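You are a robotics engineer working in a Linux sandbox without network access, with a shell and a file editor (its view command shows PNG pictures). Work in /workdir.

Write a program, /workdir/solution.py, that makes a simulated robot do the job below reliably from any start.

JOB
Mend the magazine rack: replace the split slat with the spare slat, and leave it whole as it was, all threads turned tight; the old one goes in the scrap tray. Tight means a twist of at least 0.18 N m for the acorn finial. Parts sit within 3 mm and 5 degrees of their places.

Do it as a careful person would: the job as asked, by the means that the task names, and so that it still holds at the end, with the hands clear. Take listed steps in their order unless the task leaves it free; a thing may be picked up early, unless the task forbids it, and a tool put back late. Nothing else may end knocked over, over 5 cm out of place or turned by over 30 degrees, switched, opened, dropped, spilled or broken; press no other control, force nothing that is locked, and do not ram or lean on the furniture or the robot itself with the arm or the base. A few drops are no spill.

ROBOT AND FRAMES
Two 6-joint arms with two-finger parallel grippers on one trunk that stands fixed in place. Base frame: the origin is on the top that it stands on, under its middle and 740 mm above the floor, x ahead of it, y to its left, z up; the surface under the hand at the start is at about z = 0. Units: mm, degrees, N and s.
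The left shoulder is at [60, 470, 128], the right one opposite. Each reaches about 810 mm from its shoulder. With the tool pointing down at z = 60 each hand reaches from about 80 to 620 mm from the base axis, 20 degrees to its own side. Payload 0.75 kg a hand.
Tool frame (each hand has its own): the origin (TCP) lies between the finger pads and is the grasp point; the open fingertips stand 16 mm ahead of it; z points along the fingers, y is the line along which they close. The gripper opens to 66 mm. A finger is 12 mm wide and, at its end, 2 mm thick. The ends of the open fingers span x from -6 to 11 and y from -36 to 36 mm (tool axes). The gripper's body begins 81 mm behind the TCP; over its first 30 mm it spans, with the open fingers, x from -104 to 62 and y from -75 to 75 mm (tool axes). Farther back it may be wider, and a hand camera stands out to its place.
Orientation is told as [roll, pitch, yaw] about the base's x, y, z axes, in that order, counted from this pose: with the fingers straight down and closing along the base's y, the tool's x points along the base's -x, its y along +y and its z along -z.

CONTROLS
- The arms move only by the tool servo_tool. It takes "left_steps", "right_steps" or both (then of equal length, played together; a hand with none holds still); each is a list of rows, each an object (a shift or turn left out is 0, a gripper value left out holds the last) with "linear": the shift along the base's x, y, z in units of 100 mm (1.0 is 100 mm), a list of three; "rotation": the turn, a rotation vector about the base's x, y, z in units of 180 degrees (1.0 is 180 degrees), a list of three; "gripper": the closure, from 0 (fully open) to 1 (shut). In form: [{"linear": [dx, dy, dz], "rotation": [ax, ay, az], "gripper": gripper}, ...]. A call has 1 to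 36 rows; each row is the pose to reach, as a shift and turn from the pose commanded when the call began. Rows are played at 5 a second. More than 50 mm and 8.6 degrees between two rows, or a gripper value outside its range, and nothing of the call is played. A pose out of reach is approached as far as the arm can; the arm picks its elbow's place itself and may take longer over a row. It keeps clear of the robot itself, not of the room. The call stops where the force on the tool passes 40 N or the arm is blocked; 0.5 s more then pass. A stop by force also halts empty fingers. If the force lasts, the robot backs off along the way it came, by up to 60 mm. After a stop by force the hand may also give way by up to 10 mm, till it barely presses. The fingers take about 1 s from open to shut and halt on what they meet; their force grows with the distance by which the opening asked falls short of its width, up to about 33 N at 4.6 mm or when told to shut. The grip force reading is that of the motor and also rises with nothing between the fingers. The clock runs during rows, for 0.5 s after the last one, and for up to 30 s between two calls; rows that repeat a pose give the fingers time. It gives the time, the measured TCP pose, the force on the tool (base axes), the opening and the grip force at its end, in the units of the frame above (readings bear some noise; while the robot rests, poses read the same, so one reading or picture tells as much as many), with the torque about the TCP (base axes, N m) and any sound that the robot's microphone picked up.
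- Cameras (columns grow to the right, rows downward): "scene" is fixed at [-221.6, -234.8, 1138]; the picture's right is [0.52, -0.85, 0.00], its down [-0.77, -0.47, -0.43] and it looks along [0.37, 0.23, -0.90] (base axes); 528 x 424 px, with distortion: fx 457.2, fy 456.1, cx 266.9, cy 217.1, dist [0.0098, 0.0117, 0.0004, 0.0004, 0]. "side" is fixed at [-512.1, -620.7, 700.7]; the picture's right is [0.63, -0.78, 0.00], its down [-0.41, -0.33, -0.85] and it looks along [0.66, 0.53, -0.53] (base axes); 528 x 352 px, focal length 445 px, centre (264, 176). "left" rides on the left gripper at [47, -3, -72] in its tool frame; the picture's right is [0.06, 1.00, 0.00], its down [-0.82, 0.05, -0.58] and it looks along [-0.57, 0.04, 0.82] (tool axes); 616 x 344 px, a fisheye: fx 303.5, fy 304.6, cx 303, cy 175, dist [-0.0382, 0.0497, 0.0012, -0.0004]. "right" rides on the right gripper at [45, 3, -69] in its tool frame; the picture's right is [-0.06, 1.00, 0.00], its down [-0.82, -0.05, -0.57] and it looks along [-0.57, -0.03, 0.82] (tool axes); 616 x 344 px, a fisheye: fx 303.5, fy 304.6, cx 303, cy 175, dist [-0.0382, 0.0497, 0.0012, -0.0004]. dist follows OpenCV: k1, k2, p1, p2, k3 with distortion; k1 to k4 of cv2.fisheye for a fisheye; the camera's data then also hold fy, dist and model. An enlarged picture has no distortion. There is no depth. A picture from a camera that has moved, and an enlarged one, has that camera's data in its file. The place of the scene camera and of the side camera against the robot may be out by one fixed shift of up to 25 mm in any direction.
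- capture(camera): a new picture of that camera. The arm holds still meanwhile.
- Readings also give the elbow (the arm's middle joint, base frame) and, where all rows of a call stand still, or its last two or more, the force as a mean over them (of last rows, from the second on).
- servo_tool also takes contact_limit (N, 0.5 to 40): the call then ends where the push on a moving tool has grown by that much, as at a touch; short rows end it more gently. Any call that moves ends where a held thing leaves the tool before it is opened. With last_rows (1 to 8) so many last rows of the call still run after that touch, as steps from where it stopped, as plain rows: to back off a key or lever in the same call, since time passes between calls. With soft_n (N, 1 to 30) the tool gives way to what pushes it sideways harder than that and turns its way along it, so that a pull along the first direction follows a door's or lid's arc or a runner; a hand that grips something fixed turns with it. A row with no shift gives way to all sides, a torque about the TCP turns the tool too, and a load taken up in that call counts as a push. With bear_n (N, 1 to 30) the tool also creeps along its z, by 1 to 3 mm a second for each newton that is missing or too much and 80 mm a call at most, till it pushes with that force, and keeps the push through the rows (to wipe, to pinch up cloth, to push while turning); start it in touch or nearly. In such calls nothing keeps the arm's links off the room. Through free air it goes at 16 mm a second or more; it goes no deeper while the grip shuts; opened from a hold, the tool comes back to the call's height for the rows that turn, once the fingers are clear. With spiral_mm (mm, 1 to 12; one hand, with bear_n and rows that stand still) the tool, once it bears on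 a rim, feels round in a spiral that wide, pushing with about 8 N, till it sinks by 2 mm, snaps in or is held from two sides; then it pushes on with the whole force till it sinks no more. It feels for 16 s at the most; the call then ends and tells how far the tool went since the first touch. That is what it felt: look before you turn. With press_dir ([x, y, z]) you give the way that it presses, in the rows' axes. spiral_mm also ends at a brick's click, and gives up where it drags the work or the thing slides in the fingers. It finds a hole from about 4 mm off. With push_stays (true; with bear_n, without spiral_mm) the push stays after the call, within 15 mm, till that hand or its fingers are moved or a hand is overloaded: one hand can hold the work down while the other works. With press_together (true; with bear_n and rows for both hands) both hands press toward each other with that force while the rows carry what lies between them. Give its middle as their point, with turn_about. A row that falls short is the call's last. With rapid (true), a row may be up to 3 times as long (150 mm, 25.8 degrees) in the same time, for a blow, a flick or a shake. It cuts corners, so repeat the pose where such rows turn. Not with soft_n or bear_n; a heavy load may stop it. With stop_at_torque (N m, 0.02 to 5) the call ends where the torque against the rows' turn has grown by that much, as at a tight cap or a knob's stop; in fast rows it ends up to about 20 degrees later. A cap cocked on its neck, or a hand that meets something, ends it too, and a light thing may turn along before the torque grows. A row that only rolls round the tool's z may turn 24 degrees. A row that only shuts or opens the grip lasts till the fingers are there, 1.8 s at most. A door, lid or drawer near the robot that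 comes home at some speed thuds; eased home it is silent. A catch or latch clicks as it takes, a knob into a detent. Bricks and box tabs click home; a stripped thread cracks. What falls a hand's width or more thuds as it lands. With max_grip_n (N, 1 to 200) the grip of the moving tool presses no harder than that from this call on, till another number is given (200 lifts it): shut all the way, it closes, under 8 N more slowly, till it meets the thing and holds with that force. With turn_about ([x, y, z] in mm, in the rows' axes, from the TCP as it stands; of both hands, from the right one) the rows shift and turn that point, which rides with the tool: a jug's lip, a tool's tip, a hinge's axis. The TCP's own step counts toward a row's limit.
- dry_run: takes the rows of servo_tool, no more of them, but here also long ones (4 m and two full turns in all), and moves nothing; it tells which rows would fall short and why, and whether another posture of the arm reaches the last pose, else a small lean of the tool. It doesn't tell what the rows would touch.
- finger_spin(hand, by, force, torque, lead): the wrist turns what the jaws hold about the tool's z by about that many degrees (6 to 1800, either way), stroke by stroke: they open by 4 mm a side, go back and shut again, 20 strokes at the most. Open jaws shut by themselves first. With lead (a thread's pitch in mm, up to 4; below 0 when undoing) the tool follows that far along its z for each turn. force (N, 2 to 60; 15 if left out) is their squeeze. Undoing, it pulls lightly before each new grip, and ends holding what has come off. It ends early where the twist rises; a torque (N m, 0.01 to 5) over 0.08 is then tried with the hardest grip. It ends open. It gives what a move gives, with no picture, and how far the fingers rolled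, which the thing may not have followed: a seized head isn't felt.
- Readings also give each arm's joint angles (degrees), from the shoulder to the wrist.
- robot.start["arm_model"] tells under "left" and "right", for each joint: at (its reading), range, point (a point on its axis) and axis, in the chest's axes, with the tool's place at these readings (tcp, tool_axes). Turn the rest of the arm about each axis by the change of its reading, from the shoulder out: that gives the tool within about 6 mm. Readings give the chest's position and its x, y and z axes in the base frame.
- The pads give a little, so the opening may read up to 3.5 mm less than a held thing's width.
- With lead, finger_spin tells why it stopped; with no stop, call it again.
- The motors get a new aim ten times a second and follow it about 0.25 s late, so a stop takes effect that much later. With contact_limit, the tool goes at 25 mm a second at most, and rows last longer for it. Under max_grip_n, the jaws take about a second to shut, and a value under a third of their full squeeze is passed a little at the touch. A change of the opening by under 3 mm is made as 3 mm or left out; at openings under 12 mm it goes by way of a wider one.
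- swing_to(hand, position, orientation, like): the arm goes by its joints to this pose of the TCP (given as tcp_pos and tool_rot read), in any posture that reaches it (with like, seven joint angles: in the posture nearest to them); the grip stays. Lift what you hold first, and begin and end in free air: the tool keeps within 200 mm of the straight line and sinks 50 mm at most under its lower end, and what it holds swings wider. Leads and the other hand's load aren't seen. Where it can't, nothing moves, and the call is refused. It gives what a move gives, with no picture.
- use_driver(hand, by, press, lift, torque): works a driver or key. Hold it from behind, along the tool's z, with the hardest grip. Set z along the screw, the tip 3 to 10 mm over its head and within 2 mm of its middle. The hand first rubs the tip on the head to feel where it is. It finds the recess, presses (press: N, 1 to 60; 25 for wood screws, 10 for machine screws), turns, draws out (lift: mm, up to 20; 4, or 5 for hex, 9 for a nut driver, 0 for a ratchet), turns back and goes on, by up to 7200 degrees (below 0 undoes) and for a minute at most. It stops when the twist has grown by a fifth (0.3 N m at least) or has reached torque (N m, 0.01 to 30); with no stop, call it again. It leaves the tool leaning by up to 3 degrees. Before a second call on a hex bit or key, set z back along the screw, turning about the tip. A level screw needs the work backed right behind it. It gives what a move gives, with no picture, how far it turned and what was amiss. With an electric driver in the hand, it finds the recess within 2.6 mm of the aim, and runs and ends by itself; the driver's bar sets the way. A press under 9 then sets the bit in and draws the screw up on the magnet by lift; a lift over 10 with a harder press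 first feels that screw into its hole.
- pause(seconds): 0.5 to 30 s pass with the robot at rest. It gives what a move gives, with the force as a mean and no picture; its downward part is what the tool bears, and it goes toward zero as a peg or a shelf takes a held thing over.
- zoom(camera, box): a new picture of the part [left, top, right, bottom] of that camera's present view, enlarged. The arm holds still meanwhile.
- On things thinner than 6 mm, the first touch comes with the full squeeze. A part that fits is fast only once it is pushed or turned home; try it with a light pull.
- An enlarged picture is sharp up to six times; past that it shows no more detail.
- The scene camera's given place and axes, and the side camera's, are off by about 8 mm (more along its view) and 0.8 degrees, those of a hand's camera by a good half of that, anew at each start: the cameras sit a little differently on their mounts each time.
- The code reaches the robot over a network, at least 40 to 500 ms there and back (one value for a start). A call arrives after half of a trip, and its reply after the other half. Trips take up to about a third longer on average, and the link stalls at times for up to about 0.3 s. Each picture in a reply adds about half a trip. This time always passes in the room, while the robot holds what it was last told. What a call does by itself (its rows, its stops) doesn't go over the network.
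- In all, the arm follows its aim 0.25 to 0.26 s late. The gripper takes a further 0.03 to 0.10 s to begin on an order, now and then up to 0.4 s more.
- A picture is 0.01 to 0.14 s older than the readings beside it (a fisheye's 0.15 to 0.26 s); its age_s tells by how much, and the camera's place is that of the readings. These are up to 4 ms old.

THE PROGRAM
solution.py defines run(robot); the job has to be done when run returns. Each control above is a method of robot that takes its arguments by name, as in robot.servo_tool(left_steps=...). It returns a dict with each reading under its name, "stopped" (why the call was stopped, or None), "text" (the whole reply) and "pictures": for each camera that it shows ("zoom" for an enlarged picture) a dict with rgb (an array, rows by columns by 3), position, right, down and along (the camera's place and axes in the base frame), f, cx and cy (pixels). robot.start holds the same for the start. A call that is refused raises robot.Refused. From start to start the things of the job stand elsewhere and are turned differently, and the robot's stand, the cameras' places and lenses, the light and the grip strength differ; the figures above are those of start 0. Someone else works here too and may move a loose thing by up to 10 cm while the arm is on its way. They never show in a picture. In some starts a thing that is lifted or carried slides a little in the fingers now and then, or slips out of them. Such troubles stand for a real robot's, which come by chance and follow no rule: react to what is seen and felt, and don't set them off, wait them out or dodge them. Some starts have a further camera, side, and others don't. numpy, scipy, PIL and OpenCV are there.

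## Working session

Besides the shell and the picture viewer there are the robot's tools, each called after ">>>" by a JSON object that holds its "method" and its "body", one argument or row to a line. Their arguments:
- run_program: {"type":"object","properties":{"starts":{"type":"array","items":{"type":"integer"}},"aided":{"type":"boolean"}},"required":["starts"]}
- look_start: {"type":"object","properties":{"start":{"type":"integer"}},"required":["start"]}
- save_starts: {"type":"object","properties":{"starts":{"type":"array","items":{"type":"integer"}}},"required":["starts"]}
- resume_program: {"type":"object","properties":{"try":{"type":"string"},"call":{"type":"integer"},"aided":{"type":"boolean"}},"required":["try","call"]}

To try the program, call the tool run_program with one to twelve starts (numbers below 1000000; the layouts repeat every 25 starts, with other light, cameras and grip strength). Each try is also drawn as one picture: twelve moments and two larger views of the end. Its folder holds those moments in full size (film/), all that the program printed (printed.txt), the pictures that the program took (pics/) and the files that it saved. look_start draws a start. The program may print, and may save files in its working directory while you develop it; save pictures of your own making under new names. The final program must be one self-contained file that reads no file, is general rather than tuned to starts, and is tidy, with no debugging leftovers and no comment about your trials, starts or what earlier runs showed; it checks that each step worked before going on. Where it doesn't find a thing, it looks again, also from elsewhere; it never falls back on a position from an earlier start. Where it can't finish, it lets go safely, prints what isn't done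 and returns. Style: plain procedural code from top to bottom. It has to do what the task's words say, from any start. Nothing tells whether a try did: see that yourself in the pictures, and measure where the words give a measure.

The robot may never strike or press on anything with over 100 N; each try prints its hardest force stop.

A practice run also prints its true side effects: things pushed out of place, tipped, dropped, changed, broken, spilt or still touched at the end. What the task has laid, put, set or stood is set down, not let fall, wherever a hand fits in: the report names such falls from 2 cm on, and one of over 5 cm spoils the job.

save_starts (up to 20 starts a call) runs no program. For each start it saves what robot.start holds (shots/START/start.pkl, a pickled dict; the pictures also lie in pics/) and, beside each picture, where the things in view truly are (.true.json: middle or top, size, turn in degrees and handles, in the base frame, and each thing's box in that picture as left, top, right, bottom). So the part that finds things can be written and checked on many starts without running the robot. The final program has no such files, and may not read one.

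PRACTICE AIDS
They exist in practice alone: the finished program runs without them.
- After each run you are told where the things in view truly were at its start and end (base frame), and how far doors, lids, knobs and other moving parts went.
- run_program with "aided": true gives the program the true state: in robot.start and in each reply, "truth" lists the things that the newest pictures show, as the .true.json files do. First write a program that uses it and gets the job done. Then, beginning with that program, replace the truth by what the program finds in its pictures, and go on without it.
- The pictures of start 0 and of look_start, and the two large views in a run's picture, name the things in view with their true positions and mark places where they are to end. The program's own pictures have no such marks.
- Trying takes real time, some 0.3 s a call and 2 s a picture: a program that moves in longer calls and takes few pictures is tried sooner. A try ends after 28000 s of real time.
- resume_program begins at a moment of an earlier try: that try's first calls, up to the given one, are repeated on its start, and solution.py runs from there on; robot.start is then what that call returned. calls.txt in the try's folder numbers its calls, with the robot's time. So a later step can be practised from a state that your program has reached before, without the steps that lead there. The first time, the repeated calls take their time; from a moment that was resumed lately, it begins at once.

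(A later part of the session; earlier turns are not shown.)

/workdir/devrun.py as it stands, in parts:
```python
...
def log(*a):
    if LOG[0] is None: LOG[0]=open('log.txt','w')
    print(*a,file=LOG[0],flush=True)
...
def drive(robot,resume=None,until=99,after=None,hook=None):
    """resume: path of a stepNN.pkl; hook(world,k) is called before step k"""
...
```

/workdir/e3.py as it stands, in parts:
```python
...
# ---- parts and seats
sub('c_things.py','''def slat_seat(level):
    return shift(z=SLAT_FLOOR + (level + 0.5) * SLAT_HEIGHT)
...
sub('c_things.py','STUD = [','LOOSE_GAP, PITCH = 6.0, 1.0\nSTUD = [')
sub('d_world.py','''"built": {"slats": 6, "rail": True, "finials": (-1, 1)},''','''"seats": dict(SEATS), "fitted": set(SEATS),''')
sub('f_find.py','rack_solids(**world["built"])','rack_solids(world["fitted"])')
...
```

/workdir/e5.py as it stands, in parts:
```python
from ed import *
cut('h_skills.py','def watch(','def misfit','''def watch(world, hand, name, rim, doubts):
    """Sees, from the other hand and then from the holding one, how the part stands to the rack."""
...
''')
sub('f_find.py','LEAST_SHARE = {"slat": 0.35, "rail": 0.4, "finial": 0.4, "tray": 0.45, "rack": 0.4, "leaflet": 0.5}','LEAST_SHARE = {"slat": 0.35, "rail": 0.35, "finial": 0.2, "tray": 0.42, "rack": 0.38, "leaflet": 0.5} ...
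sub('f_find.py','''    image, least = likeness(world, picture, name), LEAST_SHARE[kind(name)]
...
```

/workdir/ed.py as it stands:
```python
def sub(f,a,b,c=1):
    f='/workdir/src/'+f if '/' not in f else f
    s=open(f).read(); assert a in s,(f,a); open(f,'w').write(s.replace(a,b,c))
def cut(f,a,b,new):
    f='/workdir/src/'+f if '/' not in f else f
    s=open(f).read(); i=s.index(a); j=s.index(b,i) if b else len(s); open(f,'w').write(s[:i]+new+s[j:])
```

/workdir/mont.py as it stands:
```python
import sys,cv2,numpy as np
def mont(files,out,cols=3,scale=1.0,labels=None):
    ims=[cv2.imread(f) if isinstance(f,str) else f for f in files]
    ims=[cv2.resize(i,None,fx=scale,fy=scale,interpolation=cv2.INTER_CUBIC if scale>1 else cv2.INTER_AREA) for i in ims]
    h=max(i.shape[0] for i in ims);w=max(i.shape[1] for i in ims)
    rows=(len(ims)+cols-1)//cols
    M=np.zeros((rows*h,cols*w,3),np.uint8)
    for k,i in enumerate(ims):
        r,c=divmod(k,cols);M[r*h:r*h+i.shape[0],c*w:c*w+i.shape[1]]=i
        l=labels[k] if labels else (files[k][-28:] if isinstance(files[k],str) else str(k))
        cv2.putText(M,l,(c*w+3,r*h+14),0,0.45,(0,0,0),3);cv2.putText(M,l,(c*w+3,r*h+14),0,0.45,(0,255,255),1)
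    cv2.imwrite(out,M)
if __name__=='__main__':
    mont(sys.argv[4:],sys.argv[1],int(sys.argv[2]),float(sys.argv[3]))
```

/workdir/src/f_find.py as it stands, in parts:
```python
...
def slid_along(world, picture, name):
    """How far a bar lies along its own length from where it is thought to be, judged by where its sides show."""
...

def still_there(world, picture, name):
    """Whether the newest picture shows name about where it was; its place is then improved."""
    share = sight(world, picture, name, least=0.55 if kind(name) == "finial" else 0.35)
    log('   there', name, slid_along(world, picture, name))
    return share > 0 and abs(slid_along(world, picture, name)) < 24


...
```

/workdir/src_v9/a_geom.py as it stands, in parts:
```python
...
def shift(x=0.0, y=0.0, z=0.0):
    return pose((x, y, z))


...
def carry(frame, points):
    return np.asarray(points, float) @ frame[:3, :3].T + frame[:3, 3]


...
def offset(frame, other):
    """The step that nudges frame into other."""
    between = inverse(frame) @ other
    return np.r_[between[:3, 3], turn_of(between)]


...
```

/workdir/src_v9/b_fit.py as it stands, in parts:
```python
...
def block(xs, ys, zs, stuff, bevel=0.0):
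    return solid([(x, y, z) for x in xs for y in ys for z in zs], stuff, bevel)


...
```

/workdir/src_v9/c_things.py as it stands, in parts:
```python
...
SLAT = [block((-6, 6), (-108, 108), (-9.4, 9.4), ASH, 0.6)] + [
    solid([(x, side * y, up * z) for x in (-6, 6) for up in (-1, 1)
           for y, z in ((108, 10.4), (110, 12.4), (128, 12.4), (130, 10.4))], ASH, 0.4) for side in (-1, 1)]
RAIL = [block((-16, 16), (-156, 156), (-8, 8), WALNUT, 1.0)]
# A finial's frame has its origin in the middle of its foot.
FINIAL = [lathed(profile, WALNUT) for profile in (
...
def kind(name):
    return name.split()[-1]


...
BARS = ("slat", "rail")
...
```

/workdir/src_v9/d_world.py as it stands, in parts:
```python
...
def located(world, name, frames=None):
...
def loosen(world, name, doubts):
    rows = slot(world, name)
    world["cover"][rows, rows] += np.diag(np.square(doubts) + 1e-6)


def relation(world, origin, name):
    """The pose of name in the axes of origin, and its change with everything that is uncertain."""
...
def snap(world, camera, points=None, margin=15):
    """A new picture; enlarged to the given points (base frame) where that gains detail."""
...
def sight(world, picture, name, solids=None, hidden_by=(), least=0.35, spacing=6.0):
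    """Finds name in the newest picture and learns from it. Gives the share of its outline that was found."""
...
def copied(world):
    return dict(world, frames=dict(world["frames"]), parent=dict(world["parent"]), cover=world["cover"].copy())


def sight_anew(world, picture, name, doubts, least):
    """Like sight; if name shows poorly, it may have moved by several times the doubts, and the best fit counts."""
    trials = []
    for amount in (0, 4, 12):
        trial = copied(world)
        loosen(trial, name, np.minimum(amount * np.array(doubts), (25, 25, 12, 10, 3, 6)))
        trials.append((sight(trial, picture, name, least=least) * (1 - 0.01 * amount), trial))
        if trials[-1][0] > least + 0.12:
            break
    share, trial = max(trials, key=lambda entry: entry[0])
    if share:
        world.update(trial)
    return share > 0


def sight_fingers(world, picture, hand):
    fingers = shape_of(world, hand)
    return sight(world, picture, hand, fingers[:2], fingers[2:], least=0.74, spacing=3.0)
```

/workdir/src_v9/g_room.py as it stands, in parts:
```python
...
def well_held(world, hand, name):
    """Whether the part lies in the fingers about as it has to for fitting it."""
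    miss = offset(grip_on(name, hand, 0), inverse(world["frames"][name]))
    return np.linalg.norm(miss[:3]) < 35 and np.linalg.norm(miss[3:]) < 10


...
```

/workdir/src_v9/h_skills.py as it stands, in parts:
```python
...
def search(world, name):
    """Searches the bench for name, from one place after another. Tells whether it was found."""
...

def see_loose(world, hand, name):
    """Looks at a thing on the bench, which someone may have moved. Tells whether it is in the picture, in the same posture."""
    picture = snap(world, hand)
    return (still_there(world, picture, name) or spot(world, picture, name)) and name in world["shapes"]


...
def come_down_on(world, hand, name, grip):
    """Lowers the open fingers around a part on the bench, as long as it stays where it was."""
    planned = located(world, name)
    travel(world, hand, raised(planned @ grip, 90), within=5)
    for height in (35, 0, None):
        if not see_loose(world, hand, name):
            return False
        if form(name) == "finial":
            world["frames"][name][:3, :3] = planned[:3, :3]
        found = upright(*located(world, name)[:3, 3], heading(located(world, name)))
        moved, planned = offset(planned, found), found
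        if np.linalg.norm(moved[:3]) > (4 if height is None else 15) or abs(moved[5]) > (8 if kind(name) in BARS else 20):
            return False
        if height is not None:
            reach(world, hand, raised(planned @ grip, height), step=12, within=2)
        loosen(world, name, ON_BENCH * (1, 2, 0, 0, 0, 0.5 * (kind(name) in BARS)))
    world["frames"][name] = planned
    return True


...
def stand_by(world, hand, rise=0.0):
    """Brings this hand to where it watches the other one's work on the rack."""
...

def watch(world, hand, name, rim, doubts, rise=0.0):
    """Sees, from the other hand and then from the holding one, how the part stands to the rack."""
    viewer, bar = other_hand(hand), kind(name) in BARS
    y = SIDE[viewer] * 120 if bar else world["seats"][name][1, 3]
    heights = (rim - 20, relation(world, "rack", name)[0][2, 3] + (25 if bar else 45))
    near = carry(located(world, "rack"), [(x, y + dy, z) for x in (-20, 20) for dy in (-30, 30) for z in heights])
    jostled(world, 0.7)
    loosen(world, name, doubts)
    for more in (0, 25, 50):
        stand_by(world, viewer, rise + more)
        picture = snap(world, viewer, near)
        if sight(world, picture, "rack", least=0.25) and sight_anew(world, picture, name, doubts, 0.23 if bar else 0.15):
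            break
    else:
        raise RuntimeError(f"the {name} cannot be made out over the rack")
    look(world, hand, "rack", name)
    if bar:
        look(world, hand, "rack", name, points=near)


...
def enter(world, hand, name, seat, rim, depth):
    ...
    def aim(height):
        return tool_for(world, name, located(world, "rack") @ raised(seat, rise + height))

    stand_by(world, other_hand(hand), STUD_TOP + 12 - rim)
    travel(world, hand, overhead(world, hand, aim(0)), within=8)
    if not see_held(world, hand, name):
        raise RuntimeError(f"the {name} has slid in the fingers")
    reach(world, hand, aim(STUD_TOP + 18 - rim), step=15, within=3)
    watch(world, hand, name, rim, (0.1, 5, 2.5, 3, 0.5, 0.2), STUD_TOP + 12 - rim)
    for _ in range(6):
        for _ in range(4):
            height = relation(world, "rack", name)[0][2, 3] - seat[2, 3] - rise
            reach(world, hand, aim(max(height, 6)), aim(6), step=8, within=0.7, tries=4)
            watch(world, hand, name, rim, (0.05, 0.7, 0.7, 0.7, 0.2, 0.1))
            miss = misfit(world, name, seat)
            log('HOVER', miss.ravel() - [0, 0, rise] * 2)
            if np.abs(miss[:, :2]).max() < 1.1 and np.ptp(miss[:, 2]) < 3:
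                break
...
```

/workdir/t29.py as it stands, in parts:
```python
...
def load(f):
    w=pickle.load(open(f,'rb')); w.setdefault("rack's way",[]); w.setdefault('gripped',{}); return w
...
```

```bash
cd /workdir && python3 - <<'E'
from ed import *
cut('d_world.py','def sight_anew','def sight_fingers','''def sight_anew(world, picture, name, doubts, least, slides=(0,)):
    """Like sight, but name may have slid along itself and, if it shows poorly, have moved by several times the doubts."""
    best, known = 0.0, world
    for amount in (0, 4, 12):
        for slide in slides:
            trial = copied(world)
            trial["frames"][name] = world["frames"][name] @ shift(y=slide)
            loosen(trial, name, np.minimum(amount * np.array(doubts), (25, 25, 12, 10, 3, 6)))
            share = sight(trial, picture, name, least=least) * (1 - 0.01 * amount - 0.002 * abs(slide))
            if share > best:
                best, known = share, trial
        if best > least + 0.12:
            break
    world.update(known)
    return best > 0


''')
sub('f_find.py','def still_there(world, picture, name):','def still_there(world, picture, name, slack=24):')
sub('f_find.py','abs(slid_along(world, picture, name)) < 24','abs(slid_along(world, picture, name)) < slack')
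sub('h_skills.py','def see_loose(world, hand, name):','def see_loose(world, hand, name, slack=24):')
sub('h_skills.py','return (still_there(world, picture, name) or spot','return (still_there(world, picture, name, slack) or spot')
sub('h_skills.py','''    for height in (35, 0, None):
        if not see_loose(world, hand, name):
''','''    for height, slack in ((35, 11), (0, 60), (None, 60)):  # From close by, the end of a bar shows poorly.
        if not see_loose(world, hand, name, slack):
''')
sub('h_skills.py','def watch(world, hand, name, rim, doubts, rise=0.0):','def watch(world, hand, name, rim, doubts, rise=0.0, slides=(0,)):')
sub('h_skills.py','''    for more in (0, 25, 50):
        stand_by(world, viewer, rise + more)
        picture = snap(world, viewer, near)
        if sight(world, picture, "rack", least=0.25) and sight_anew(world, picture, name, doubts, 0.23 if bar else 0.15):
''','''    for more in (0, 25, 50):
        stand_by(world, viewer, rise + more)
        picture = snap(world, viewer, near)
        if sight(world, picture, "rack", least=0.25) and sight_anew(world, picture, name, doubts, 0.23 if bar else 0.15, slides):
''')
sub('h_skills.py','''    watch(world, hand, name, rim, (0.1, 5, 2.5, 3, 0.5, 0.2), STUD_TOP + 12 - rim)
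''','''    watch(world, hand, name, rim, (0.1, 5, 2.5, 3, 0.5, 0.2), STUD_TOP + 12 - rim, range(-45, 46, 15) if kind(name) in BARS else (0,))
    if not well_held(world, hand, name):
        raise RuntimeError(f"the {name} lies askew in the fingers")
''')
E
awk '/take off the number 4/,/STEP 9/' runs/035_start56/log.txt | grep -v '^mv' | cut -c1-175 | head -70;  awk '/STEP 13/,/STEP 14/' runs/035_start56/log.txt | grep -v '^mv' | cut -c1-175 | head -40
```

```text
=== STEP 8 take off the number 4 slat call 287 clock 481.2
  see 102 left camera f303 rack share 0.61 n 125 step [-0.15  0.19  0.    0.03 -0.01 -0.09] sur 0.5 sd [0.31 0.57 0.29 0.11 0.1  0.16] 
  see 103 left camera f303 rack share 0.62 n 91 step [ 0.17 -0.21 -0.12  0.02  0.02  0.04] sur 0.6 sd [0.28 0.56 0.33 0.12 0.1  0.14] 
  see 104 left camera f303 rack share 0.64 n 79 step [-0.45 -0.17 -0.25 -0.01  0.04  0.03] sur 0.6 sd [0.39 0.62 0.4  0.12 0.1  0.19] 
STOPPED call 298 stopped in row 31 (left hand): the held thing left the tool; the commanded pose is now the measured one
SOUND None ['heard: thud']
Traceback (most recent call last):
  File "/workdir/src/i_job.py", line 156, in persist
    step(world, *details)
    ~~~~^^^^^^^^^^^^^^^^^
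  File "/workdir/src/i_job.py", line 54, in take_off
    park(world, take(world, name))
    ~~~~^^^^^^^^^^^^^^^^^^^^^^^^^^
  File "/workdir/src/h_skills.py", line 313, in park
    set_down(world, hand, name, parking_place(world, hand, name))
    ~~~~~~~~^^^^^^^^^^^^^^^^^^^^^^^^^^^^^^^^^^^^^^^^^^^^^^^^^^^^^
  File "/workdir/src/h_skills.py", line 306, in set_down
    travel(world, hand, tool_for(world, name, raised(frame, 70)), within=5)
    ~~~~~~^^^^^^^^^^^^^^^^^^^^^^^^^^^^^^^^^^^^^^^^^^^^^^^^^^^^^^^^^^^^^^^^^
  File "/workdir/src/e_motion.py", line 202, in travel
    reach(world, hand, *stops, goal, **options)
    ~~~~~^^^^^^^^^^^^^^^^^^^^^^^^^^^^^^^^^^^^^^
  File "/workdir/src/e_motion.py", line 162, in reach
    stopped = move(world, hand, *stops, hold=1, **options)
  File "/workdir/src/e_motion.py", line 156, in move
    raise RuntimeError(f"the {name} slipped out of the fingers")
RuntimeError: the number 4 slat slipped out of the fingers

  see 105 left camera f303 rack share 0.54 n 187 step [-2.45 -0.27 -0.02 -0.03  0.02 -0.24] sur 2.3 sd [0.3  0.45 0.42 0.1  0.1  0.09] 
  see 106 left camera f303 rack share 0.00 n 0 step [0. 0. 0. 0. 0. 0.] sur 0.0 sd [1.98 1.63 1.52 0.24 0.21 0.18] REJECTED
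  see 107 left camera f303 leaflet share 0.00 n 0 step [0. 0. 0. 0. 0. 0.] sur 0.0 sd [2.64 1.68 3.19 0.25 0.23 0.33] REJECTED
  see 108 left camera f303 number 4 slat share 0.46 n 56 step [ 1.8   1.49  0.05  0.   -0.03  1.07] sur 0.5 sd [0.41 1.48 0.88 0.23 0.25 0.25] 
   place number 4 slat [330.59 449.68] 91.06335409372383 share 0.46374481299064413 0.0 0.9925813697209378
  see 109 left camera f303 fallen number 4 slat share 0.35 n 42 step [-7.3   1.35  0.1   0.01  0.02  1.42] sur 0.8 sd [0.47 1.69 0.9  0.23 0.25 0.32] 
   place fallen number 4 slat [333.36 455.16] -88.58819307753036 share 0.35226743569377744 0.0 0.9058523873701625
GRIP number 4 slat 6.371185302734375 left [330.59 449.68  12.4 ] 91.06335409372383 [ 0. 12.  8.] [0. 0. 0.]
  see 110 left camera f303 number 4 slat share 0.43 n 40 step [10.65  0.44  0.05 -0.   -0.1   0.12] sur 1.8 sd [0.23 5.39 0.83 0.22 0.26 0.21] 
   there number 4 slat 6.0
  see 111 left camera f303 number 4 slat share 0.34 n 28 step [ 0.91 -0.02 -0.2   0.01  0.03 -0.23] sur 0.9 sd [0.13 5.75 0.78 0.22 0.27 0.17] REJECTED
   there number 4 slat 24.0
  see 112 left camera f303 number 4 slat share 0.33 n 80 step [-2.17 -1.56  0.2  -0.03  0.17  0.68] sur 0.9 sd [0.18 2.53 0.73 0.2  0.24 0.11] 
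   place number 4 slat [339.63 448.96] 90.67154965138988 share 0.32504629161716053 78.0 0.6731708781507153
  see 113 left camera f303 number 4 slat share 0.41 n 78 step [-0.24  4.23  0.08  0.    0.06  0.22] sur 0.5 sd [0.11 2.81 0.68 0.21 0.24 0.1 ] 
   place number 4 slat [337.52 448.71] 90.88312615986591 share 0.41423925540596784 -2.0 0.7997649161097331
  see 114 left camera f303 fallen number 4 slat share 0.27 n 53 step [ 5.65 -4.94 -0.13 -0.03 -0.09  0.73] sur 0.8 sd [0.19 3.81 0.85 0.21 0.26 0.14] 
   place fallen number 4 slat [379.18 446.02] -89.2711942898246 share 0.2673777273462441 -32.0 0.6771501474453314
  see 115 left camera f303 fallen number 4 slat share 0.28 n 55 step [ 0.07 12.66  0.1   0.03 -0.09  0.04] sur 1.1 sd [0.17 3.52 0.86 0.21 0.26 0.13] 
   place fallen number 4 slat [377.63 445.96] -89.22159578967076 share 0.2804285499946812 -14.0 0.7329134101901846
  see 116 left camera f303 number 4 slat share 0.49 n 44 step [-0.01 -0.24  0.04 -0.03 -0.    0.03] sur 0.2 sd [0.08 3.02 0.5  0.2  0.24 0.11] 
   there number 4 slat 2.0
  see 117 left camera f303 number 4 slat share 0.63 n 48 step [-0.06 -0.6  -0.2  -0.2  -0.11 -0.05] sur 0.4 sd [0.15 3.72 0.57 0.49 0.97 0.1 ] 
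HELD True [ 0.48  0.02 -0.32  0.01  0.16 -0.04]
  see 118 left camera f303 number 4 slat share 0.65 n 50 step [-0.03 -0.41 -0.03  0.05 -0.07  0.01] sur 0.2 sd [0.15 3.69 0.57 0.48 0.95 0.08] 
HELD True [ 0.85  0.03 -0.43  0.01  0.12 -0.04]
  see 119 left camera f303 number 4 slat share 0.47 n 35 step [-0.42  0.79 -0.01  0.01  0.   -0.02] sur 0.3 sd [0.15 2.   0.67 0.2  0.25 0.17] 
   there number 4 slat 0.0
SAVED step08 clock 562.3
   at call 326
=== STEP 9 lay the split slat in the scrap tray call 326 clock 562.3
=== STEP 13 fit the number 6 slat call 527 clock 838.1
GRIP number 6 slat 30.480865478515625 left [363.1  489.91  12.41] 90.21441077534476 [ 0. 12.  8.] [0. 0. 0.]
  see 251 left camera f303 number 6 slat share 0.58 n 37 step [-0.16 -2.46  0.06 -0.01 -0.   -0.02] sur 0.4 sd [0.21 2.09 0.66 0.19 0.23 0.22] 
   there number 6 slat 0.0
  see 252 left camera f303 number 6 slat share 0.56 n 45 step [ 0.26 -0.24  0.05 -0.01 -0.    0.02] sur 0.3 sd [0.11 2.39 0.6  0.19 0.23 0.13] 
   there number 6 slat 4.0
  see 253 left camera f303 number 6 slat share 0.57 n 51 step [-0.11 -0.39 -0.34  0.01  0.02  0.03] sur 0.5 sd [0.08 3.08 0.46 0.18 0.23 0.1 ] 
   there number 6 slat 2.0
  see 254 left camera f303 number 6 slat share 0.68 n 53 step [-0.04 -0.67  0.28 -0.19 -0.08 -0.05] sur 0.4 sd [0.15 3.69 0.54 0.47 0.96 0.09] 
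HELD True [ 0.63  0.01 -0.    0.    0.15 -0.04]
  see 255 right camera f303 rack share 0.56 n 274 step [ 0.57 -0.27  0.17  0.01  0.01 -0.12] sur 1.0 sd [0.25 0.35 0.27 0.07 0.08 0.07] 
  see 256 left camera f303 number 6 slat share 0.46 n 32 step [-0.01  0.31 -2.21  0.48  0.01 -0.01] sur 1.1 sd [0.16 3.78 0.74 0.62 0.95 0.1 ] 
  see 257 left camera f303 number 6 slat share 0.57 n 40 step [ 0.4   0.2  -6.33  1.52  0.8   0.14] sur 2.1 sd [0.16 5.96 0.9  0.78 0.95 0.1 ] 
HELD True [-0.72 -0.13 -5.68 -0.05 -1.34  0.04]
  see 258 right camera f303 rack share 0.54 n 281 step [ 0.1  -0.08  0.05 -0.02  0.03 -0.07] sur 0.4 sd [0.25 0.35 0.26 0.06 0.08 0.07] 
  see 259 right camera f830 rack share 0.56 n 301 step [-0.26  0.51  0.39  0.14  0.03  0.  ] sur 1.5 sd [0.15 0.28 0.18 0.03 0.05 0.03] 
  see 260 right camera f830 number 6 slat share 0.36 n 48 step [-1.19 -7.68  2.9  -0.92  0.52 -0.11] sur 2.4 sd [0.46 1.06 0.52 0.27 0.54 0.22] 
  see 261 left camera f303 rack share 0.57 n 69 step [-1.11  0.22 -0.61  0.02  0.11  0.03] sur 1.9 sd [0.36 0.52 0.36 0.1  0.1  0.13] 
  see 262 left camera f303 number 6 slat share 0.47 n 33 step [-0.04 -0.02  0.31  0.31 -0.15  0.06] sur 0.6 sd [0.16 1.4  0.63 0.46 0.97 0.11] 
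  see 263 left camera f894 rack share 0.65 n 26 step [-0.2  -0.15  0.13 -0.02 -0.   -0.03] sur 0.7 sd [0.42 0.47 0.32 0.11 0.11 0.12] 
  see 264 left camera f894 number 6 slat share 0.54 n 60 step [ 0.03  0.23  0.6   0.56 -0.01  0.17] sur 1.5 sd [0.13 1.29 0.29 0.22 0.9  0.05] 
  see 265 right camera f303 rack share 0.55 n 280 step [-0.61 -0.59 -0.36 -0.04  0.05  0.02] sur 0.9 sd [0.23 0.32 0.25 0.06 0.08 0.07] 
  see 266 right camera f1053 rack share 0.51 n 210 step [ 0.08  0.19 -0.23 -0.03 -0.03 -0.04] sur 0.8 sd [0.17 0.29 0.19 0.05 0.06 0.03] 
  see 267 right camera f1053 number 6 slat share 0.07 n 9 step [ 0.34  0.47 -0.32  0.51  0.03  0.04] sur 1.1 sd [0.43 0.94 0.54 0.24 0.52 0.17] REJECTED
  see 268 right camera f1053 number 6 slat share 0.58 n 65 step [-0.58  0.81 -3.76  9.9   0.68  0.11] sur 3.8 sd [0.47 2.96 1.01 0.6  0.45 0.33] 
  see 269 left camera f303 rack share 0.61 n 85 step [-0.07  0.13 -0.26  0.02  0.01  0.02] sur 0.6 sd [0.31 0.59 0.27 0.1  0.09 0.12] 
  see 270 left camera f303 number 6 slat share 0.68 n 39 step [-0.11  1.09  0.58  0.48 -0.32 -0.08] sur 0.8 sd [0.15 2.93 0.56 0.38 0.94 0.1 ] 
  see 271 left camera f1134 rack share 0.68 n 113 step [ 0.02 -0.27 -0.02  0.03  0.01  0.03] sur 0.6 sd [0.3  0.39 0.22 0.09 0.08 0.11] 
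  see 272 left camera f1134 number 6 slat share 0.72 n 53 step [ 0.07  2.73  0.42  0.04 -0.15  0.08] sur 1.1 sd [0.12 1.67 0.37 0.33 0.85 0.06] 
HOVER [  0.21   6.43 -18.37  -0.25   2.55  26.39]
  see 273 right camera f303 rack share 0.56 n 285 step [-0.31 -0.26 -0.01 -0.01  0.02  0.07] sur 0.4 sd [0.22 0.31 0.23 0.06 0.08 0.07] 
  see 274 right camera f1053 rack share 0.52 n 214 step [ 0.25  0.29 -0.08 -0.03 -0.02 -0.08] sur 1.0 sd [0.17 0.28 0.18 0.05 0.05 0.03] 
  see 275 right camera f1053 number 6 slat share 0.12 n 19 step [ 0.45 -0.22 -0.86  0.64  0.07 -0.01] sur 1.5 sd [0.45 0.97 0.55 0.23 0.41 0.17] REJECTED
  see 276 right camera f1053 number 6 slat share 0.59 n 69 step [-0.23 -0.29 -3.41  9.49  0.08  0.21] sur 3.5 sd [0.44 1.17 0.81 0.59 0.43 0.32] 
  see 277 left camera f303 rack share 0.58 n 81 step [ 0.18  0.45  0.02  0.06  0.   -0.05] sur 0.8 sd [0.34 0.48 0.25 0.1  0.09 0.12] 
  see 278 left camera f303 number 6 slat share 0.68 n 37 step [-0.01 -0.26  0.87 -0.04 -0.03  0.08] sur 0.8 sd [0.15 1.37 0.41 0.37 0.95 0.1 ] 
  see 279 left camera f1263 rack share 0.57 n 80 step [-0.13 -0.36  0.16 -0.01  0.03  0.02] sur 0.8 sd [0.33 0.41 0.21 0.09 0.08 0.11] 
  see 280 left camera f1263 number 6 slat share 0.71 n 55 step [ 0.11 -0.37  0.45 -0.23  0.03  0.1 ] sur 0.9 sd [0.12 1.15 0.16 0.15 0.84 0.04] 
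HOVER [ -0.22   0.55 -18.17  -1.01  -2.85  23.71]
  see 281 right camera f303 rack share 0.56 n 281 step [ 0.12 -0.17 -0.   -0.01  0.02  0.  ] sur 0.3 sd [0.22 0.32 0.24 0.06 0.08 0.07] 
```

```bash
cd /workdir && awk '/STEP 13/,/STEP 14/' runs/035_start56/log.txt | grep 'HOVER\|DOWN\|HOME\|HELD\|Runtime' | cut -c1-175; r=runs/035_start56; python3 mont.py v/m.png 4 0.55 $r/fit260.jpg $r/fit268.jpg $r/fit276.jpg $r/fit284.jpg; for r in runs/035*; do echo $r $(grep -c HOVER $r/log.txt) $(grep -c DOWN $r/log.txt) $(grep -c HOME $r/log.txt) $(grep -c GRIP $r/log.txt) $(grep -c STROKE $r/log.txt) $(grep -c 'PLAN' $r/log.txt) $(grep -c 'SOUND' $r/log.txt); done
```

```text
HELD True [ 0.63  0.01 -0.    0.    0.15 -0.04]
HELD True [-0.72 -0.13 -5.68 -0.05 -1.34  0.04]
HOVER [  0.21   6.43 -18.37  -0.25   2.55  26.39]
HOVER [ -0.22   0.55 -18.17  -1.01  -2.85  23.71]
HOVER [  2.09   4.61 -16.79  -0.71   1.05  25.98]
HOVER [-1.02  1.04  1.47 -0.68 -0.   24.69]
DOWN [ -0.57  -2.88 -27.53  -0.98  -4.02  -3.18]
HOME [-0.92 -3.77  6.91 -0.4  -3.79  4.27]
HOME [-0.9  -3.65  3.24 -0.5  -3.68 -0.75]
runs/035_start45 10 7 5 8 16 3 0
runs/035_start49 10 8 5 7 16 3 0
runs/035_start51 10 8 5 8 16 3 0
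runs/035_start52 14 8 5 14 16 3 0
runs/035_start53 7 7 5 8 16 3 0
runs/035_start54 9 7 7 8 16 3 0
runs/035_start55 17 12 7 7 17 3 0
runs/035_start56 14 7 6 9 16 3 1
runs/035_start57 8 7 5 7 16 3 0
runs/035_start58 8 7 5 7 16 3 0
runs/035_start59 16 10 5 8 16 3 0
runs/035_start60 17 9 5 9 17 3 0
```

View /workdir/v/m.png

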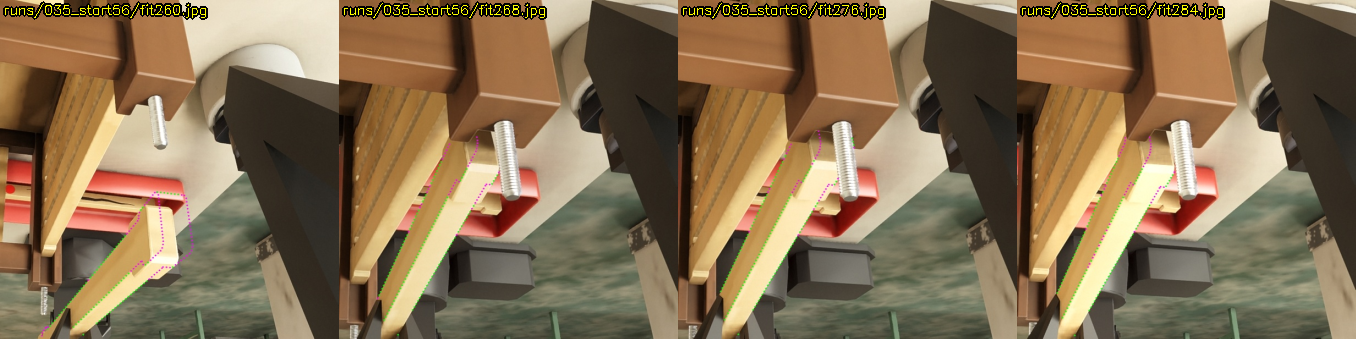

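```bash
cd /workdir && cp src_v9/d_world.py src/d_world.py && python3 - <<'E'
from ed import *
sub('h_skills.py','def watch(world, hand, name, rim, doubts, rise=0.0, slides=(0,)):','''def sight_end(world, picture, name):
    """The sides of a bar look alike all along it; so its nearer end is sought by itself, also farther along."""
    frame = relation(world, "picture", name)[0]
    pieces = sorted(PIECES[kind(name)], key=lambda piece: np.linalg.norm(carry(frame, piece["ends"].mean((0, 1)))))
    shown = sight(copied(world), picture, name, pieces[:1], pieces[1:], least=0.1)
    trials = []
    for slide in range(-48, 49, 8):
        trial = copied(world)
        trial["frames"][name] = world["frames"][name] @ shift(y=slide)
        loosen(trial, name, (0, 4, 0, 0, 0, 0))
        trials.append((sight(trial, picture, name, pieces[:1], pieces[1:], least=0.1), trial))
    share, trial = max(trials, key=lambda entry: entry[0])
    log('END', name, '%.2f' % shown, '%.2f' % share, '%.1f' % offset(located(world, name), located(trial, name))[1], np.array([t[0] for t in trials]))
    if share > max(shown + 0.1, 0.3):
        world.update(trial)


def watch(world, hand, name, rim, doubts, rise=0.0):''')
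sub('h_skills.py','0.23 if bar else 0.15, slides):','0.23 if bar else 0.15):')
sub('h_skills.py','''        raise RuntimeError(f"the {name} cannot be made out over the rack")
''','''        raise RuntimeError(f"the {name} cannot be made out over the rack")
    if bar:
        sight_end(world, picture, name)
''')
sub('h_skills.py',', range(-45, 46, 15) if kind(name) in BARS else (0,))',')')
sub('c_things.py','''# A finial's frame has''','''# Each kind of bar as its middle and its two ends.
PIECES = {"slat": SLAT, "rail": [block((-16, 16), ys, (-8, 8), WALNUT, 1.0) for ys in ((-130, 130), (-156, -130), (130, 156))]}
# A finial's frame has''')
E
grep -n 'STEP 1[23]\|at call' runs/035_start52/log.txt | sed -n 10,16p
cat > solution.py <<'E'
import sys; sys.path.insert(0,'/workdir')
import devrun, numpy as np, pickle
G=devrun.G
def run(robot):
    errs=[0,27,-12,-40,6]
    f=G['close_on']
    def close_on(w,hand,name):
        r=f(w,hand,name)
        if r and errs and G['kind'](name) in G['BARS']:
            e=errs.pop(0); G['log']('INJECT',e)
            w['frames'][name]=w['frames'][name]@G['shift'](y=e); w['gripped'][hand]=w['frames'][name]
        return r
    G['close_on']=close_on
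    devrun.drive(robot,resume='/workdir/runs/035_start52/step09.pkl',until=14)
E
python3 - <<'E'
import pickle
w=pickle.load(open('/workdir/runs/035_start52/step09.pkl','rb')); print(w['_call'])
E
```

```text
276:=== STEP 8 take off the number 4 slat call 295 clock 522.0
295:   at call 313
320:   at call 335
321:=== STEP 10 fit the spare slat call 335 clock 600.8
381:   at call 378
382:=== STEP 11 fit the number 4 slat call 378 clock 659.0
456:   at call 428
335
```

>>> {"method": "resume_program", "body": {
  "try": "035_start52",
  "call": 335,
  "aided": true
}}

```text
start 52: the program ran to its end; ended at 926 s after 228 calls; force stops 0; side effects: wr frame was pushed out of place; picture: runs/036_start52/film.png
truly, at the start (base frame, mm): ash slat middle [78.0, -50.0, 56.0], turned -90.0 degrees; ash slat middle [78.0, -50.0, 81.0], turned -90.0 degrees; spare slat middle [140.0, -295.0, 12.0], turned 5.0 degrees; ash slat middle [78.0, -50.0, 131.0], turned -90.0 degrees; ash slat middle [78.0, -50.0, 156.0], turned -90.0 degrees; ash slat middle [78.0, -50.0, 181.0], turned -90.0 degrees; top rail middle [78.0, -50.0, 204.0], turned -90.0 degrees; acorn finial middle [78.0, 86.0, 231.0], turned -90.0 degrees; acorn finial middle [78.0, -186.0, 231.0], turned -90.0 degrees; split slat middle [78.0, -50.0, 106.0], turned -90.0 degrees; scrap top [130.0, 260.0, 4.0], turned -90.0 degrees; leaflet middle [469.0, -336.0, 133.0], turned -91.0 degrees; magazine rack middle [141.0, -50.0, 125.0], turned -90.0 degrees; carpenter pencil middle [539.0, 457.0, 4.0], turned -84.0 degrees; scrap tray middle [130.0, 260.0, 18.0], turned -90.0 degrees
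truly, at the end (base frame, mm): ash slat middle [201.0, -18.0, 56.0], turned -90.0 degrees; ash slat middle [201.0, -18.0, 81.0], turned -90.0 degrees; spare slat middle [201.0, -18.0, 106.0], turned -90.0 degrees; ash slat middle [201.0, -19.0, 131.0], turned -90.0 degrees; ash slat middle [201.0, -18.0, 156.0], turned -90.0 degrees; ash slat middle [201.0, -19.0, 181.0], turned -90.0 degrees; top rail middle [201.0, -19.0, 204.0], turned -90.0 degrees; acorn finial middle [398.0, 253.0, 19.0], turned 148.0 degrees; acorn finial middle [320.0, -270.0, 19.0], turned 12.0 degrees; split slat middle [128.0, 259.0, 16.0], turned 180.0 degrees; scrap top [130.0, 260.0, 4.0], turned -90.0 degrees; magazine rack middle [264.0, -18.0, 125.0], turned -90.0 degrees; leaflet middle [469.0, -336.0, 133.0], turned -91.0 degrees; scrap tray middle [130.0, 260.0, 18.0], turned -90.0 degrees
until 14 call 563
```

```bash
cd /workdir && grep 'END\|INJECT\|HOVER\|DOWN\|HOME\|Runtime\|STEP' runs/036_start52/log.txt | cut -c1-175
```

```text
=== STEP 10 fit the spare slat call 335 clock 600.8
INJECT 0
END spare slat 0.52 0.51 0.1 [0.   0.   0.   0.   0.   0.45 0.51 0.51 0.   0.   0.   0.   0.  ]
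END spare slat 0.50 0.50 0.1 [0.   0.   0.   0.   0.   0.   0.5  0.38 0.15 0.13 0.14 0.   0.  ]
HOVER [ 0.32 -0.22  5.55  0.98 -0.22  6.02]
END spare slat 0.00 0.00 -48.0 [0. 0. 0. 0. 0. 0. 0. 0. 0. 0. 0. 0. 0.]
DOWN [ -0.88  -1.13 -13.35  -0.53  -1.19  -8.18]
HOME [-0.5  -0.25 -1.43 -0.18 -0.26  0.96]
=== STEP 11 fit the number 4 slat call 379 clock 665.4
INJECT 27
END number 4 slat 0.00 0.50 -23.0 [0.   0.   0.5  0.5  0.44 0.   0.   0.   0.   0.   0.   0.   0.  ]
END number 4 slat 0.46 0.46 -0.2 [0.   0.   0.12 0.12 0.12 0.18 0.46 0.   0.   0.   0.   0.   0.  ]
HOVER [-0.62 -0.75  3.3  -0.03 -0.75  3.8 ]
END number 4 slat 0.00 0.50 -2.0 [0.  0.  0.  0.  0.  0.5 0.  0.  0.  0.  0.  0.  0. ]
DOWN [ -0.6   -0.2  -13.19  -1.44  -0.22 -15.79]
HOME [-0.52 -0.33  0.14 -1.01 -0.33 -1.59]
=== STEP 12 fit the number 5 slat call 422 clock 728.3
INJECT -12
END number 5 slat 0.50 0.52 -0.4 [0.   0.   0.   0.   0.   0.52 0.52 0.45 0.   0.   0.   0.   0.  ]
END number 5 slat 0.33 0.33 0.1 [0.   0.12 0.17 0.   0.   0.33 0.33 0.   0.   0.   0.   0.   0.  ]
HOVER [-0.43  0.51  6.66 -0.41  0.5   7.86]
END number 5 slat 0.00 0.50 -0.7 [0.  0.  0.  0.  0.  0.5 0.  0.  0.  0.  0.  0.  0. ]
DOWN [ -1.09   0.93 -12.01  -1.22   0.93 -11.82]
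HOME [-0.55  0.3   0.54 -1.03  0.29 -1.43]
=== STEP 13 fit the number 6 slat call 464 clock 786.2
INJECT -40
INJECT 6
END number 6 slat 0.55 0.55 -0.4 [0.   0.   0.   0.   0.16 0.15 0.55 0.49 0.   0.   0.   0.   0.  ]
END number 6 slat 0.38 0.39 -0.6 [0.   0.   0.12 0.   0.11 0.39 0.39 0.   0.   0.   0.   0.   0.  ]
HOVER [ 0.24 -1.04  6.93 -0.16 -1.04  6.35]
END number 6 slat 0.43 0.41 -0.2 [0.   0.   0.   0.   0.   0.   0.41 0.21 0.   0.   0.   0.   0.  ]
DOWN [ -0.55   0.17  -2.84  -1.48  -0.27 -17.85]
HOME [-0.74  0.62  1.75 -0.95  0.61 -0.87]
=== STEP 14 fit the top rail call 523 clock 872.1
END top rail 0.56 0.56 0.3 [0.   0.   0.   0.   0.33 0.56 0.56 0.48 0.16 0.14 0.16 0.15 0.17]
END top rail 0.56 0.55 0.1 [0.   0.   0.   0.12 0.2  0.55 0.48 0.47 0.23 0.23 0.24 0.33 0.29]
HOVER [-0.69 -0.32  7.19 -0.2  -0.33  5.73]
END top rail 0.59 0.59 -0.0 [0.   0.   0.   0.19 0.12 0.59 0.59 0.49 0.29 0.31 0.29 0.24 0.22]
DOWN [-0.36  1.93 -9.12 -0.56  1.93 -9.44]
HOME [ 0.03  1.47 -0.49 -1.24  1.46 -0.91]
```

```bash
cd /workdir && python3 - <<'E'
from ed import *
cut('h_skills.py','def sight_end','def watch','''def sight_end(world, picture, name):
    """The sides of a bar look alike all along it, so its nearer end is checked by itself and, if need be, sought."""
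    frame = relation(world, "picture", name)[0]
    end, *others = sorted(PIECES[kind(name)], key=lambda piece: np.linalg.norm(carry(frame, piece["ends"].mean((0, 1)))))
    best, known = max(sight(copied(world), picture, name, [end], others, least=0.1) + 0.1, 0.35), world
    for slide in range(-48, 49, 8) if best < 0.5 else []:
        trial = copied(world)
        trial["frames"][name] = world["frames"][name] @ shift(y=slide)
        loosen(trial, name, (0, 4, 0, 0, 0, 0))
        share = sight(trial, picture, name, [end], others)
        if share > best:
            best, known = share, trial
    log('END', name, '%.2f' % best, '%.1f' % offset(located(world, name), located(known, name))[1])
    world.update(known)


''')
E
for r in 55 59 60; do echo == $r; grep 'HOVER\|DOWN\|HOME\|Runtime\|STEP 1[0-6]' runs/035_start$r/log.txt | cut -c1-100; done
```

```text
== 55
=== STEP 10 fit the spare slat call 343 clock 673.2
HOVER [ 0.34  0.32  6.58 -0.54  0.32  6.58]
DOWN [ -0.71  -0.34 -10.47  -0.67  -0.34 -10.51]
HOME [-0.37 -0.29 -0.57  0.17 -0.29  0.29]
=== STEP 11 fit the number 4 slat call 386 clock 740.5
HOVER [ 0.35  0.23  8.14 -0.25  0.23  7.43]
DOWN [ -0.5    0.42  -2.23  -1.49  -0.09 -18.51]
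HOVER [-0.32 -0.83  5.31 -0.52 -0.83  4.95]
DOWN [ -0.67   0.05  -1.79  -1.96  -0.27 -14.5 ]
HOVER [ 0.21 -1.04  2.44  1.65 -1.05  2.71]
HOVER [-1.23 -1.08  4.05 -0.09 -1.08  4.56]
HOVER [0.93 1.28 8.01 0.25 1.28 8.05]
HOVER [ 0.34 -0.2   6.86 -0.32 -0.2   5.39]
DOWN [ 0.07  0.49 -1.81  0.56  0.49 -1.99]
HOVER [-1.15 -0.23  6.1   0.93 -0.23  6.09]
HOVER [ 0.9  -0.23  4.87 -0.5  -0.23  5.31]
DOWN [ -0.48  -0.26  -2.07  -1.87  -0.54 -13.98]
HOVER [-0.11 -0.91  2.6   0.33 -0.92  4.47]
DOWN [-1.14  0.39 -3.62  0.93  0.38 -1.32]
HOVER [-0.21 -0.23  5.56 -0.45 -0.23  6.04]
DOWN [ -1.06   0.93 -14.97  -1.69   0.92 -13.54]
HOME [-0.69 -0.18  8.23 -1.42 -0.32 -0.28]
HOME [-0.67 -0.25  6.44 -1.72 -0.34 -0.11]
HOME [-0.68  0.07  3.11 -1.59  0.04 -0.51]
=== STEP 12 fit the number 5 slat call 556 clock 922.5
HOVER [-0.38 -0.38  3.02 -0.84 -0.38  4.04]
DOWN [ -0.9    1.5  -11.34  -1.28   1.47 -15.3 ]
HOME [-0.68  0.75  0.56 -1.39  0.74 -1.15]
=== STEP 13 fit the number 6 slat call 599 clock 977.6
HOVER [-1.34  0.38  5.89 -1.11  0.38  5.43]
HOVER [-0.11 -0.63  5.42 -0.23 -0.63  5.14]
DOWN [ -0.9    1.31 -13.38  -1.88   1.31 -13.71]
HOME [-0.58  0.39 -0.06 -1.19  0.39 -0.9 ]
=== STEP 14 fit the top rail call 652 clock 1043.3
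HOVER [-0.24 -0.15  5.65 -0.25 -0.15  5.64]
DOWN [ -0.33   2.34 -15.34  -0.7    2.31 -11.71]
HOME [-0.23  1.68 -0.58 -1.62  1.68 -0.54]
=== STEP 15 fit the left finial call 688 clock 1088.5
HOVER [-0.18  0.06  6.95 -0.18  0.06  6.95]
DOWN [-0.36  0.13 -4.78 -0.36  0.13 -4.78]
=== STEP 16 fit the right finial call 786 clock 1254.8
HOVER [0.01 0.1  5.48 0.01 0.1  5.48]
DOWN [-0.54  0.21 -4.68 -0.54  0.21 -4.68]
== 59
=== STEP 10 fit the spare slat call 318 clock 572.7
HOVER [-0.24 -0.39  4.7  -0.31 -0.39  4.9 ]
DOWN [ -1.18  -0.66 -13.99  -0.76  -0.72  -8.45]
HOME [-1.47 -0.94 -0.84 -0.24 -0.95  0.36]
=== STEP 11 fit the number 4 slat call 357 clock 622.8
HOVER [-1.42  0.4  -1.22 -0.8   0.38  2.18]
HOVER [-0.73  0.09  5.94 -0.41  0.09  6.37]
DOWN [ -0.99   2.03  -6.97  -1.53   1.99 -11.17]
HOME [-0.37  1.12  0.79 -1.37  1.11 -0.96]
=== STEP 12 fit the number 5 slat call 409 clock 688.4
HOVER [ 0.47 -0.05  7.91 -1.5  -0.05  7.27]
HOVER [ 0.05  0.33  4.75 -0.44  0.33  5.94]
DOWN [ -0.8    2.05  -8.73  -1.71   1.97 -15.34]
HOME [-0.48  1.78  0.27 -1.48  1.78 -0.63]
=== STEP 13 fit the number 6 slat call 457 clock 743.5
HOVER [ 0.05 -0.69  4.91 -1.38 -0.69  4.9 ]
HOVER [ 0.   -1.13  6.04 -0.2  -1.13  5.19]
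HOVER [ 1.35 -0.    8.13  1.55 -0.    6.75]
HOVER [-0.28 -0.27  6.18 -0.41 -0.27  6.63]
DOWN [ -0.7    1.87  -7.61  -1.5    1.84 -11.77]
HOME [-0.2   1.52  1.72 -1.78  1.52  0.67]
=== STEP 14 fit the top rail call 526 clock 815.0
HOVER [-2.54 -0.17  6.39 -1.49 -0.17  5.97]
HOVER [ 0.07 -0.64  4.83 -0.03 -0.64  5.26]
DOWN [-0.6   2.05 -8.21 -1.45  2.04 -6.94]
HOME [-0.27  1.63 -1.12 -1.22  1.63 -1.18]
=== STEP 15 fit the left finial call 574 clock 867.1
HOVER [ 0.06 -0.56  6.34  0.06 -0.56  6.34]
DOWN [-2.32 -0.7  -0.82 -2.32 -0.7  -0.82]
HOVER [-0.12 -0.21  6.41 -0.12 -0.21  6.41]
DOWN [-0.55  0.33 -4.93 -0.55  0.33 -4.93]
=== STEP 16 fit the right finial call 681 clock 1046.7
HOVER [0.97 0.16 6.23 0.97 0.16 6.23]
DOWN [ 1.13  0.68 -0.58  1.13  0.68 -0.58]
HOVER [ 0.04 -0.3   5.71  0.04 -0.3   5.71]
DOWN [ 1.19 -0.5  -0.59  1.19 -0.5  -0.59]
HOVER [-0.19 -0.61  6.   -0.19 -0.61  6.  ]
DOWN [-0.95  0.49 -4.58 -0.95  0.49 -4.58]
== 60
=== STEP 10 fit the spare slat call 303 clock 627.0
HOVER [-0.69  1.26  4.83  0.4   1.25  6.79]
HOVER [ 0.38  0.36  5.64 -0.19  0.36  4.75]
DOWN [ -0.42  -1.06 -15.79  -0.35  -1.23  -6.37]
HOME [-0.75 -0.8  -1.   -0.06 -0.81  0.87]
=== STEP 11 fit the number 4 slat call 376 clock 753.5
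HOVER [-0.03  1.17  6.41 -0.72  1.17  5.25]
HOVER [ 1.1  -0.    9.43  1.33 -0.01  8.17]
HOVER [-0.26 -0.65  5.83 -0.06 -0.65  5.07]
DOWN [ -0.82   0.23  -1.69  -1.36  -0.05 -13.66]
HOVER [0.68 0.28 6.15 0.14 0.28 5.69]
DOWN [ -0.87   0.66  -3.46  -1.51   0.51 -12.07]
HOME [-0.49  0.98  3.04 -0.92  0.95 -0.77]
=== STEP 12 fit the number 5 slat call 469 clock 884.5
HOVER [ 0.27  0.96  4.13 -1.11  0.95  5.33]
HOVER [-0.67  0.37  5.63 -0.67  0.37  6.05]
DOWN [ -0.77   0.4  -11.    -1.31   0.4   -9.55]
HOME [-0.62 -0.34  0.36 -1.13 -0.34 -1.57]
=== STEP 13 fit the number 6 slat call 521 clock 958.1
HOVER [-1.12 -0.01  5.68 -0.19 -0.01  5.64]
HOVER [-0.05 -0.93  1.87  0.67 -0.94  4.01]
DOWN [ -0.79   0.5  -14.09  -1.36   0.31  -4.11]
HOME [-0.44  0.61 -0.1  -1.39  0.61 -0.7 ]
=== STEP 14 fit the top rail call 569 clock 1025.7
HOVER [-0.18  1.75  3.79 -1.31  1.74  5.44]
HOVER [-1.5  -0.3   5.58 -0.64 -0.3   5.1 ]
HOVER [-0.66  0.29  4.54 -0.49  0.29  5.17]
DOWN [-0.83  1.81 -3.52 -1.67  1.81 -3.76]
HOME [-0.3   1.49 -0.88 -1.54  1.48  0.67]
=== STEP 15 fit the left finial call 627 clock 1102.4
HOVER [-2.23 -1.48  6.4  -2.23 -1.48  6.4 ]
HOVER [-0.19  0.22  6.04 -0.19  0.22  6.04]
DOWN [-0.66 -0.02 -4.76 -0.66 -0.02 -4.76]
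=== STEP 16 fit the right finial call 727 clock 1303.5
HOVER [-0.42  0.49  6.32 -0.42  0.49  6.32]
DOWN [-1.3   1.16 -0.99 -1.3   1.16 -0.99]
HOVER [-0.15 -0.61  5.68 -0.15 -0.61  5.68]
DOWN [ 0.32  0.19 -5.04  0.32  0.19 -5.04]
```

```bash
cd /workdir && cat > t33.py <<'E'
import glob,re,sys,numpy as np
np.set_printoptions(precision=2,suppress=True,linewidth=200)
R=[];H=[]
for r in sorted(sum((glob.glob('runs/%s*'%a) for a in sys.argv[1:]),[])):
    kind=None
    for l in open(r+'/log.txt'):
        if l.startswith('=== STEP'): kind='slat' if ' slat ' in l else 'rail' if 'rail' in l else 'finial'; n=0
        if l.startswith('GRIP'): hand='left' if re.search(r'\d left \[',l) else 'right'
        if l.startswith(('HOVER','DOWN','HOME')):
            v=np.array(l[l.index('[')+1:l.index(']')].split(),float).reshape(2,3)
            if hand=='right': v=v[::-1]*[1,-1,1]
            if l[2]=='V': hov=v
            elif l[0]=='D': R.append((kind,hand,r[5:],n,hov,v)); n+=1
            else: H.append((kind,hand,v))
for k in('slat','rail','finial'):
  for h in('left','right'):
    S=[x for x in R if x[:2]==(k,h)]
    if not S: continue
    ok=[x for x in S if x[5][:,2].max()<-2.8]; bad=[x for x in S if x[5][:,2].max()>=-2.8]
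    print(k,h,len(ok),len(bad),'ok: hover',np.mean([x[4][:,:2].ravel() for x in ok],0),'down',np.mean([x[5][:,:2].ravel() for x in ok],0),np.std([x[5][:,:2].ravel() for x in ok],0))
    hh=[x[2][:,:2].ravel() for x in H if x[:2]==(k,h)]
    if hh: print('    home',np.mean(hh,0),np.std(hh,0))
    for x in bad: print('      ',x[2],x[3],x[4].ravel(),x[5].ravel())
E
python3 t33.py 028 029 035 036 034
```

```text
Traceback (most recent call last):
  File "/workdir/t33.py", line 11, in <module>
    if hand=='right': v=v[::-1]*[1,-1,1]
       ^^^^
NameError: name 'hand' is not defined
```

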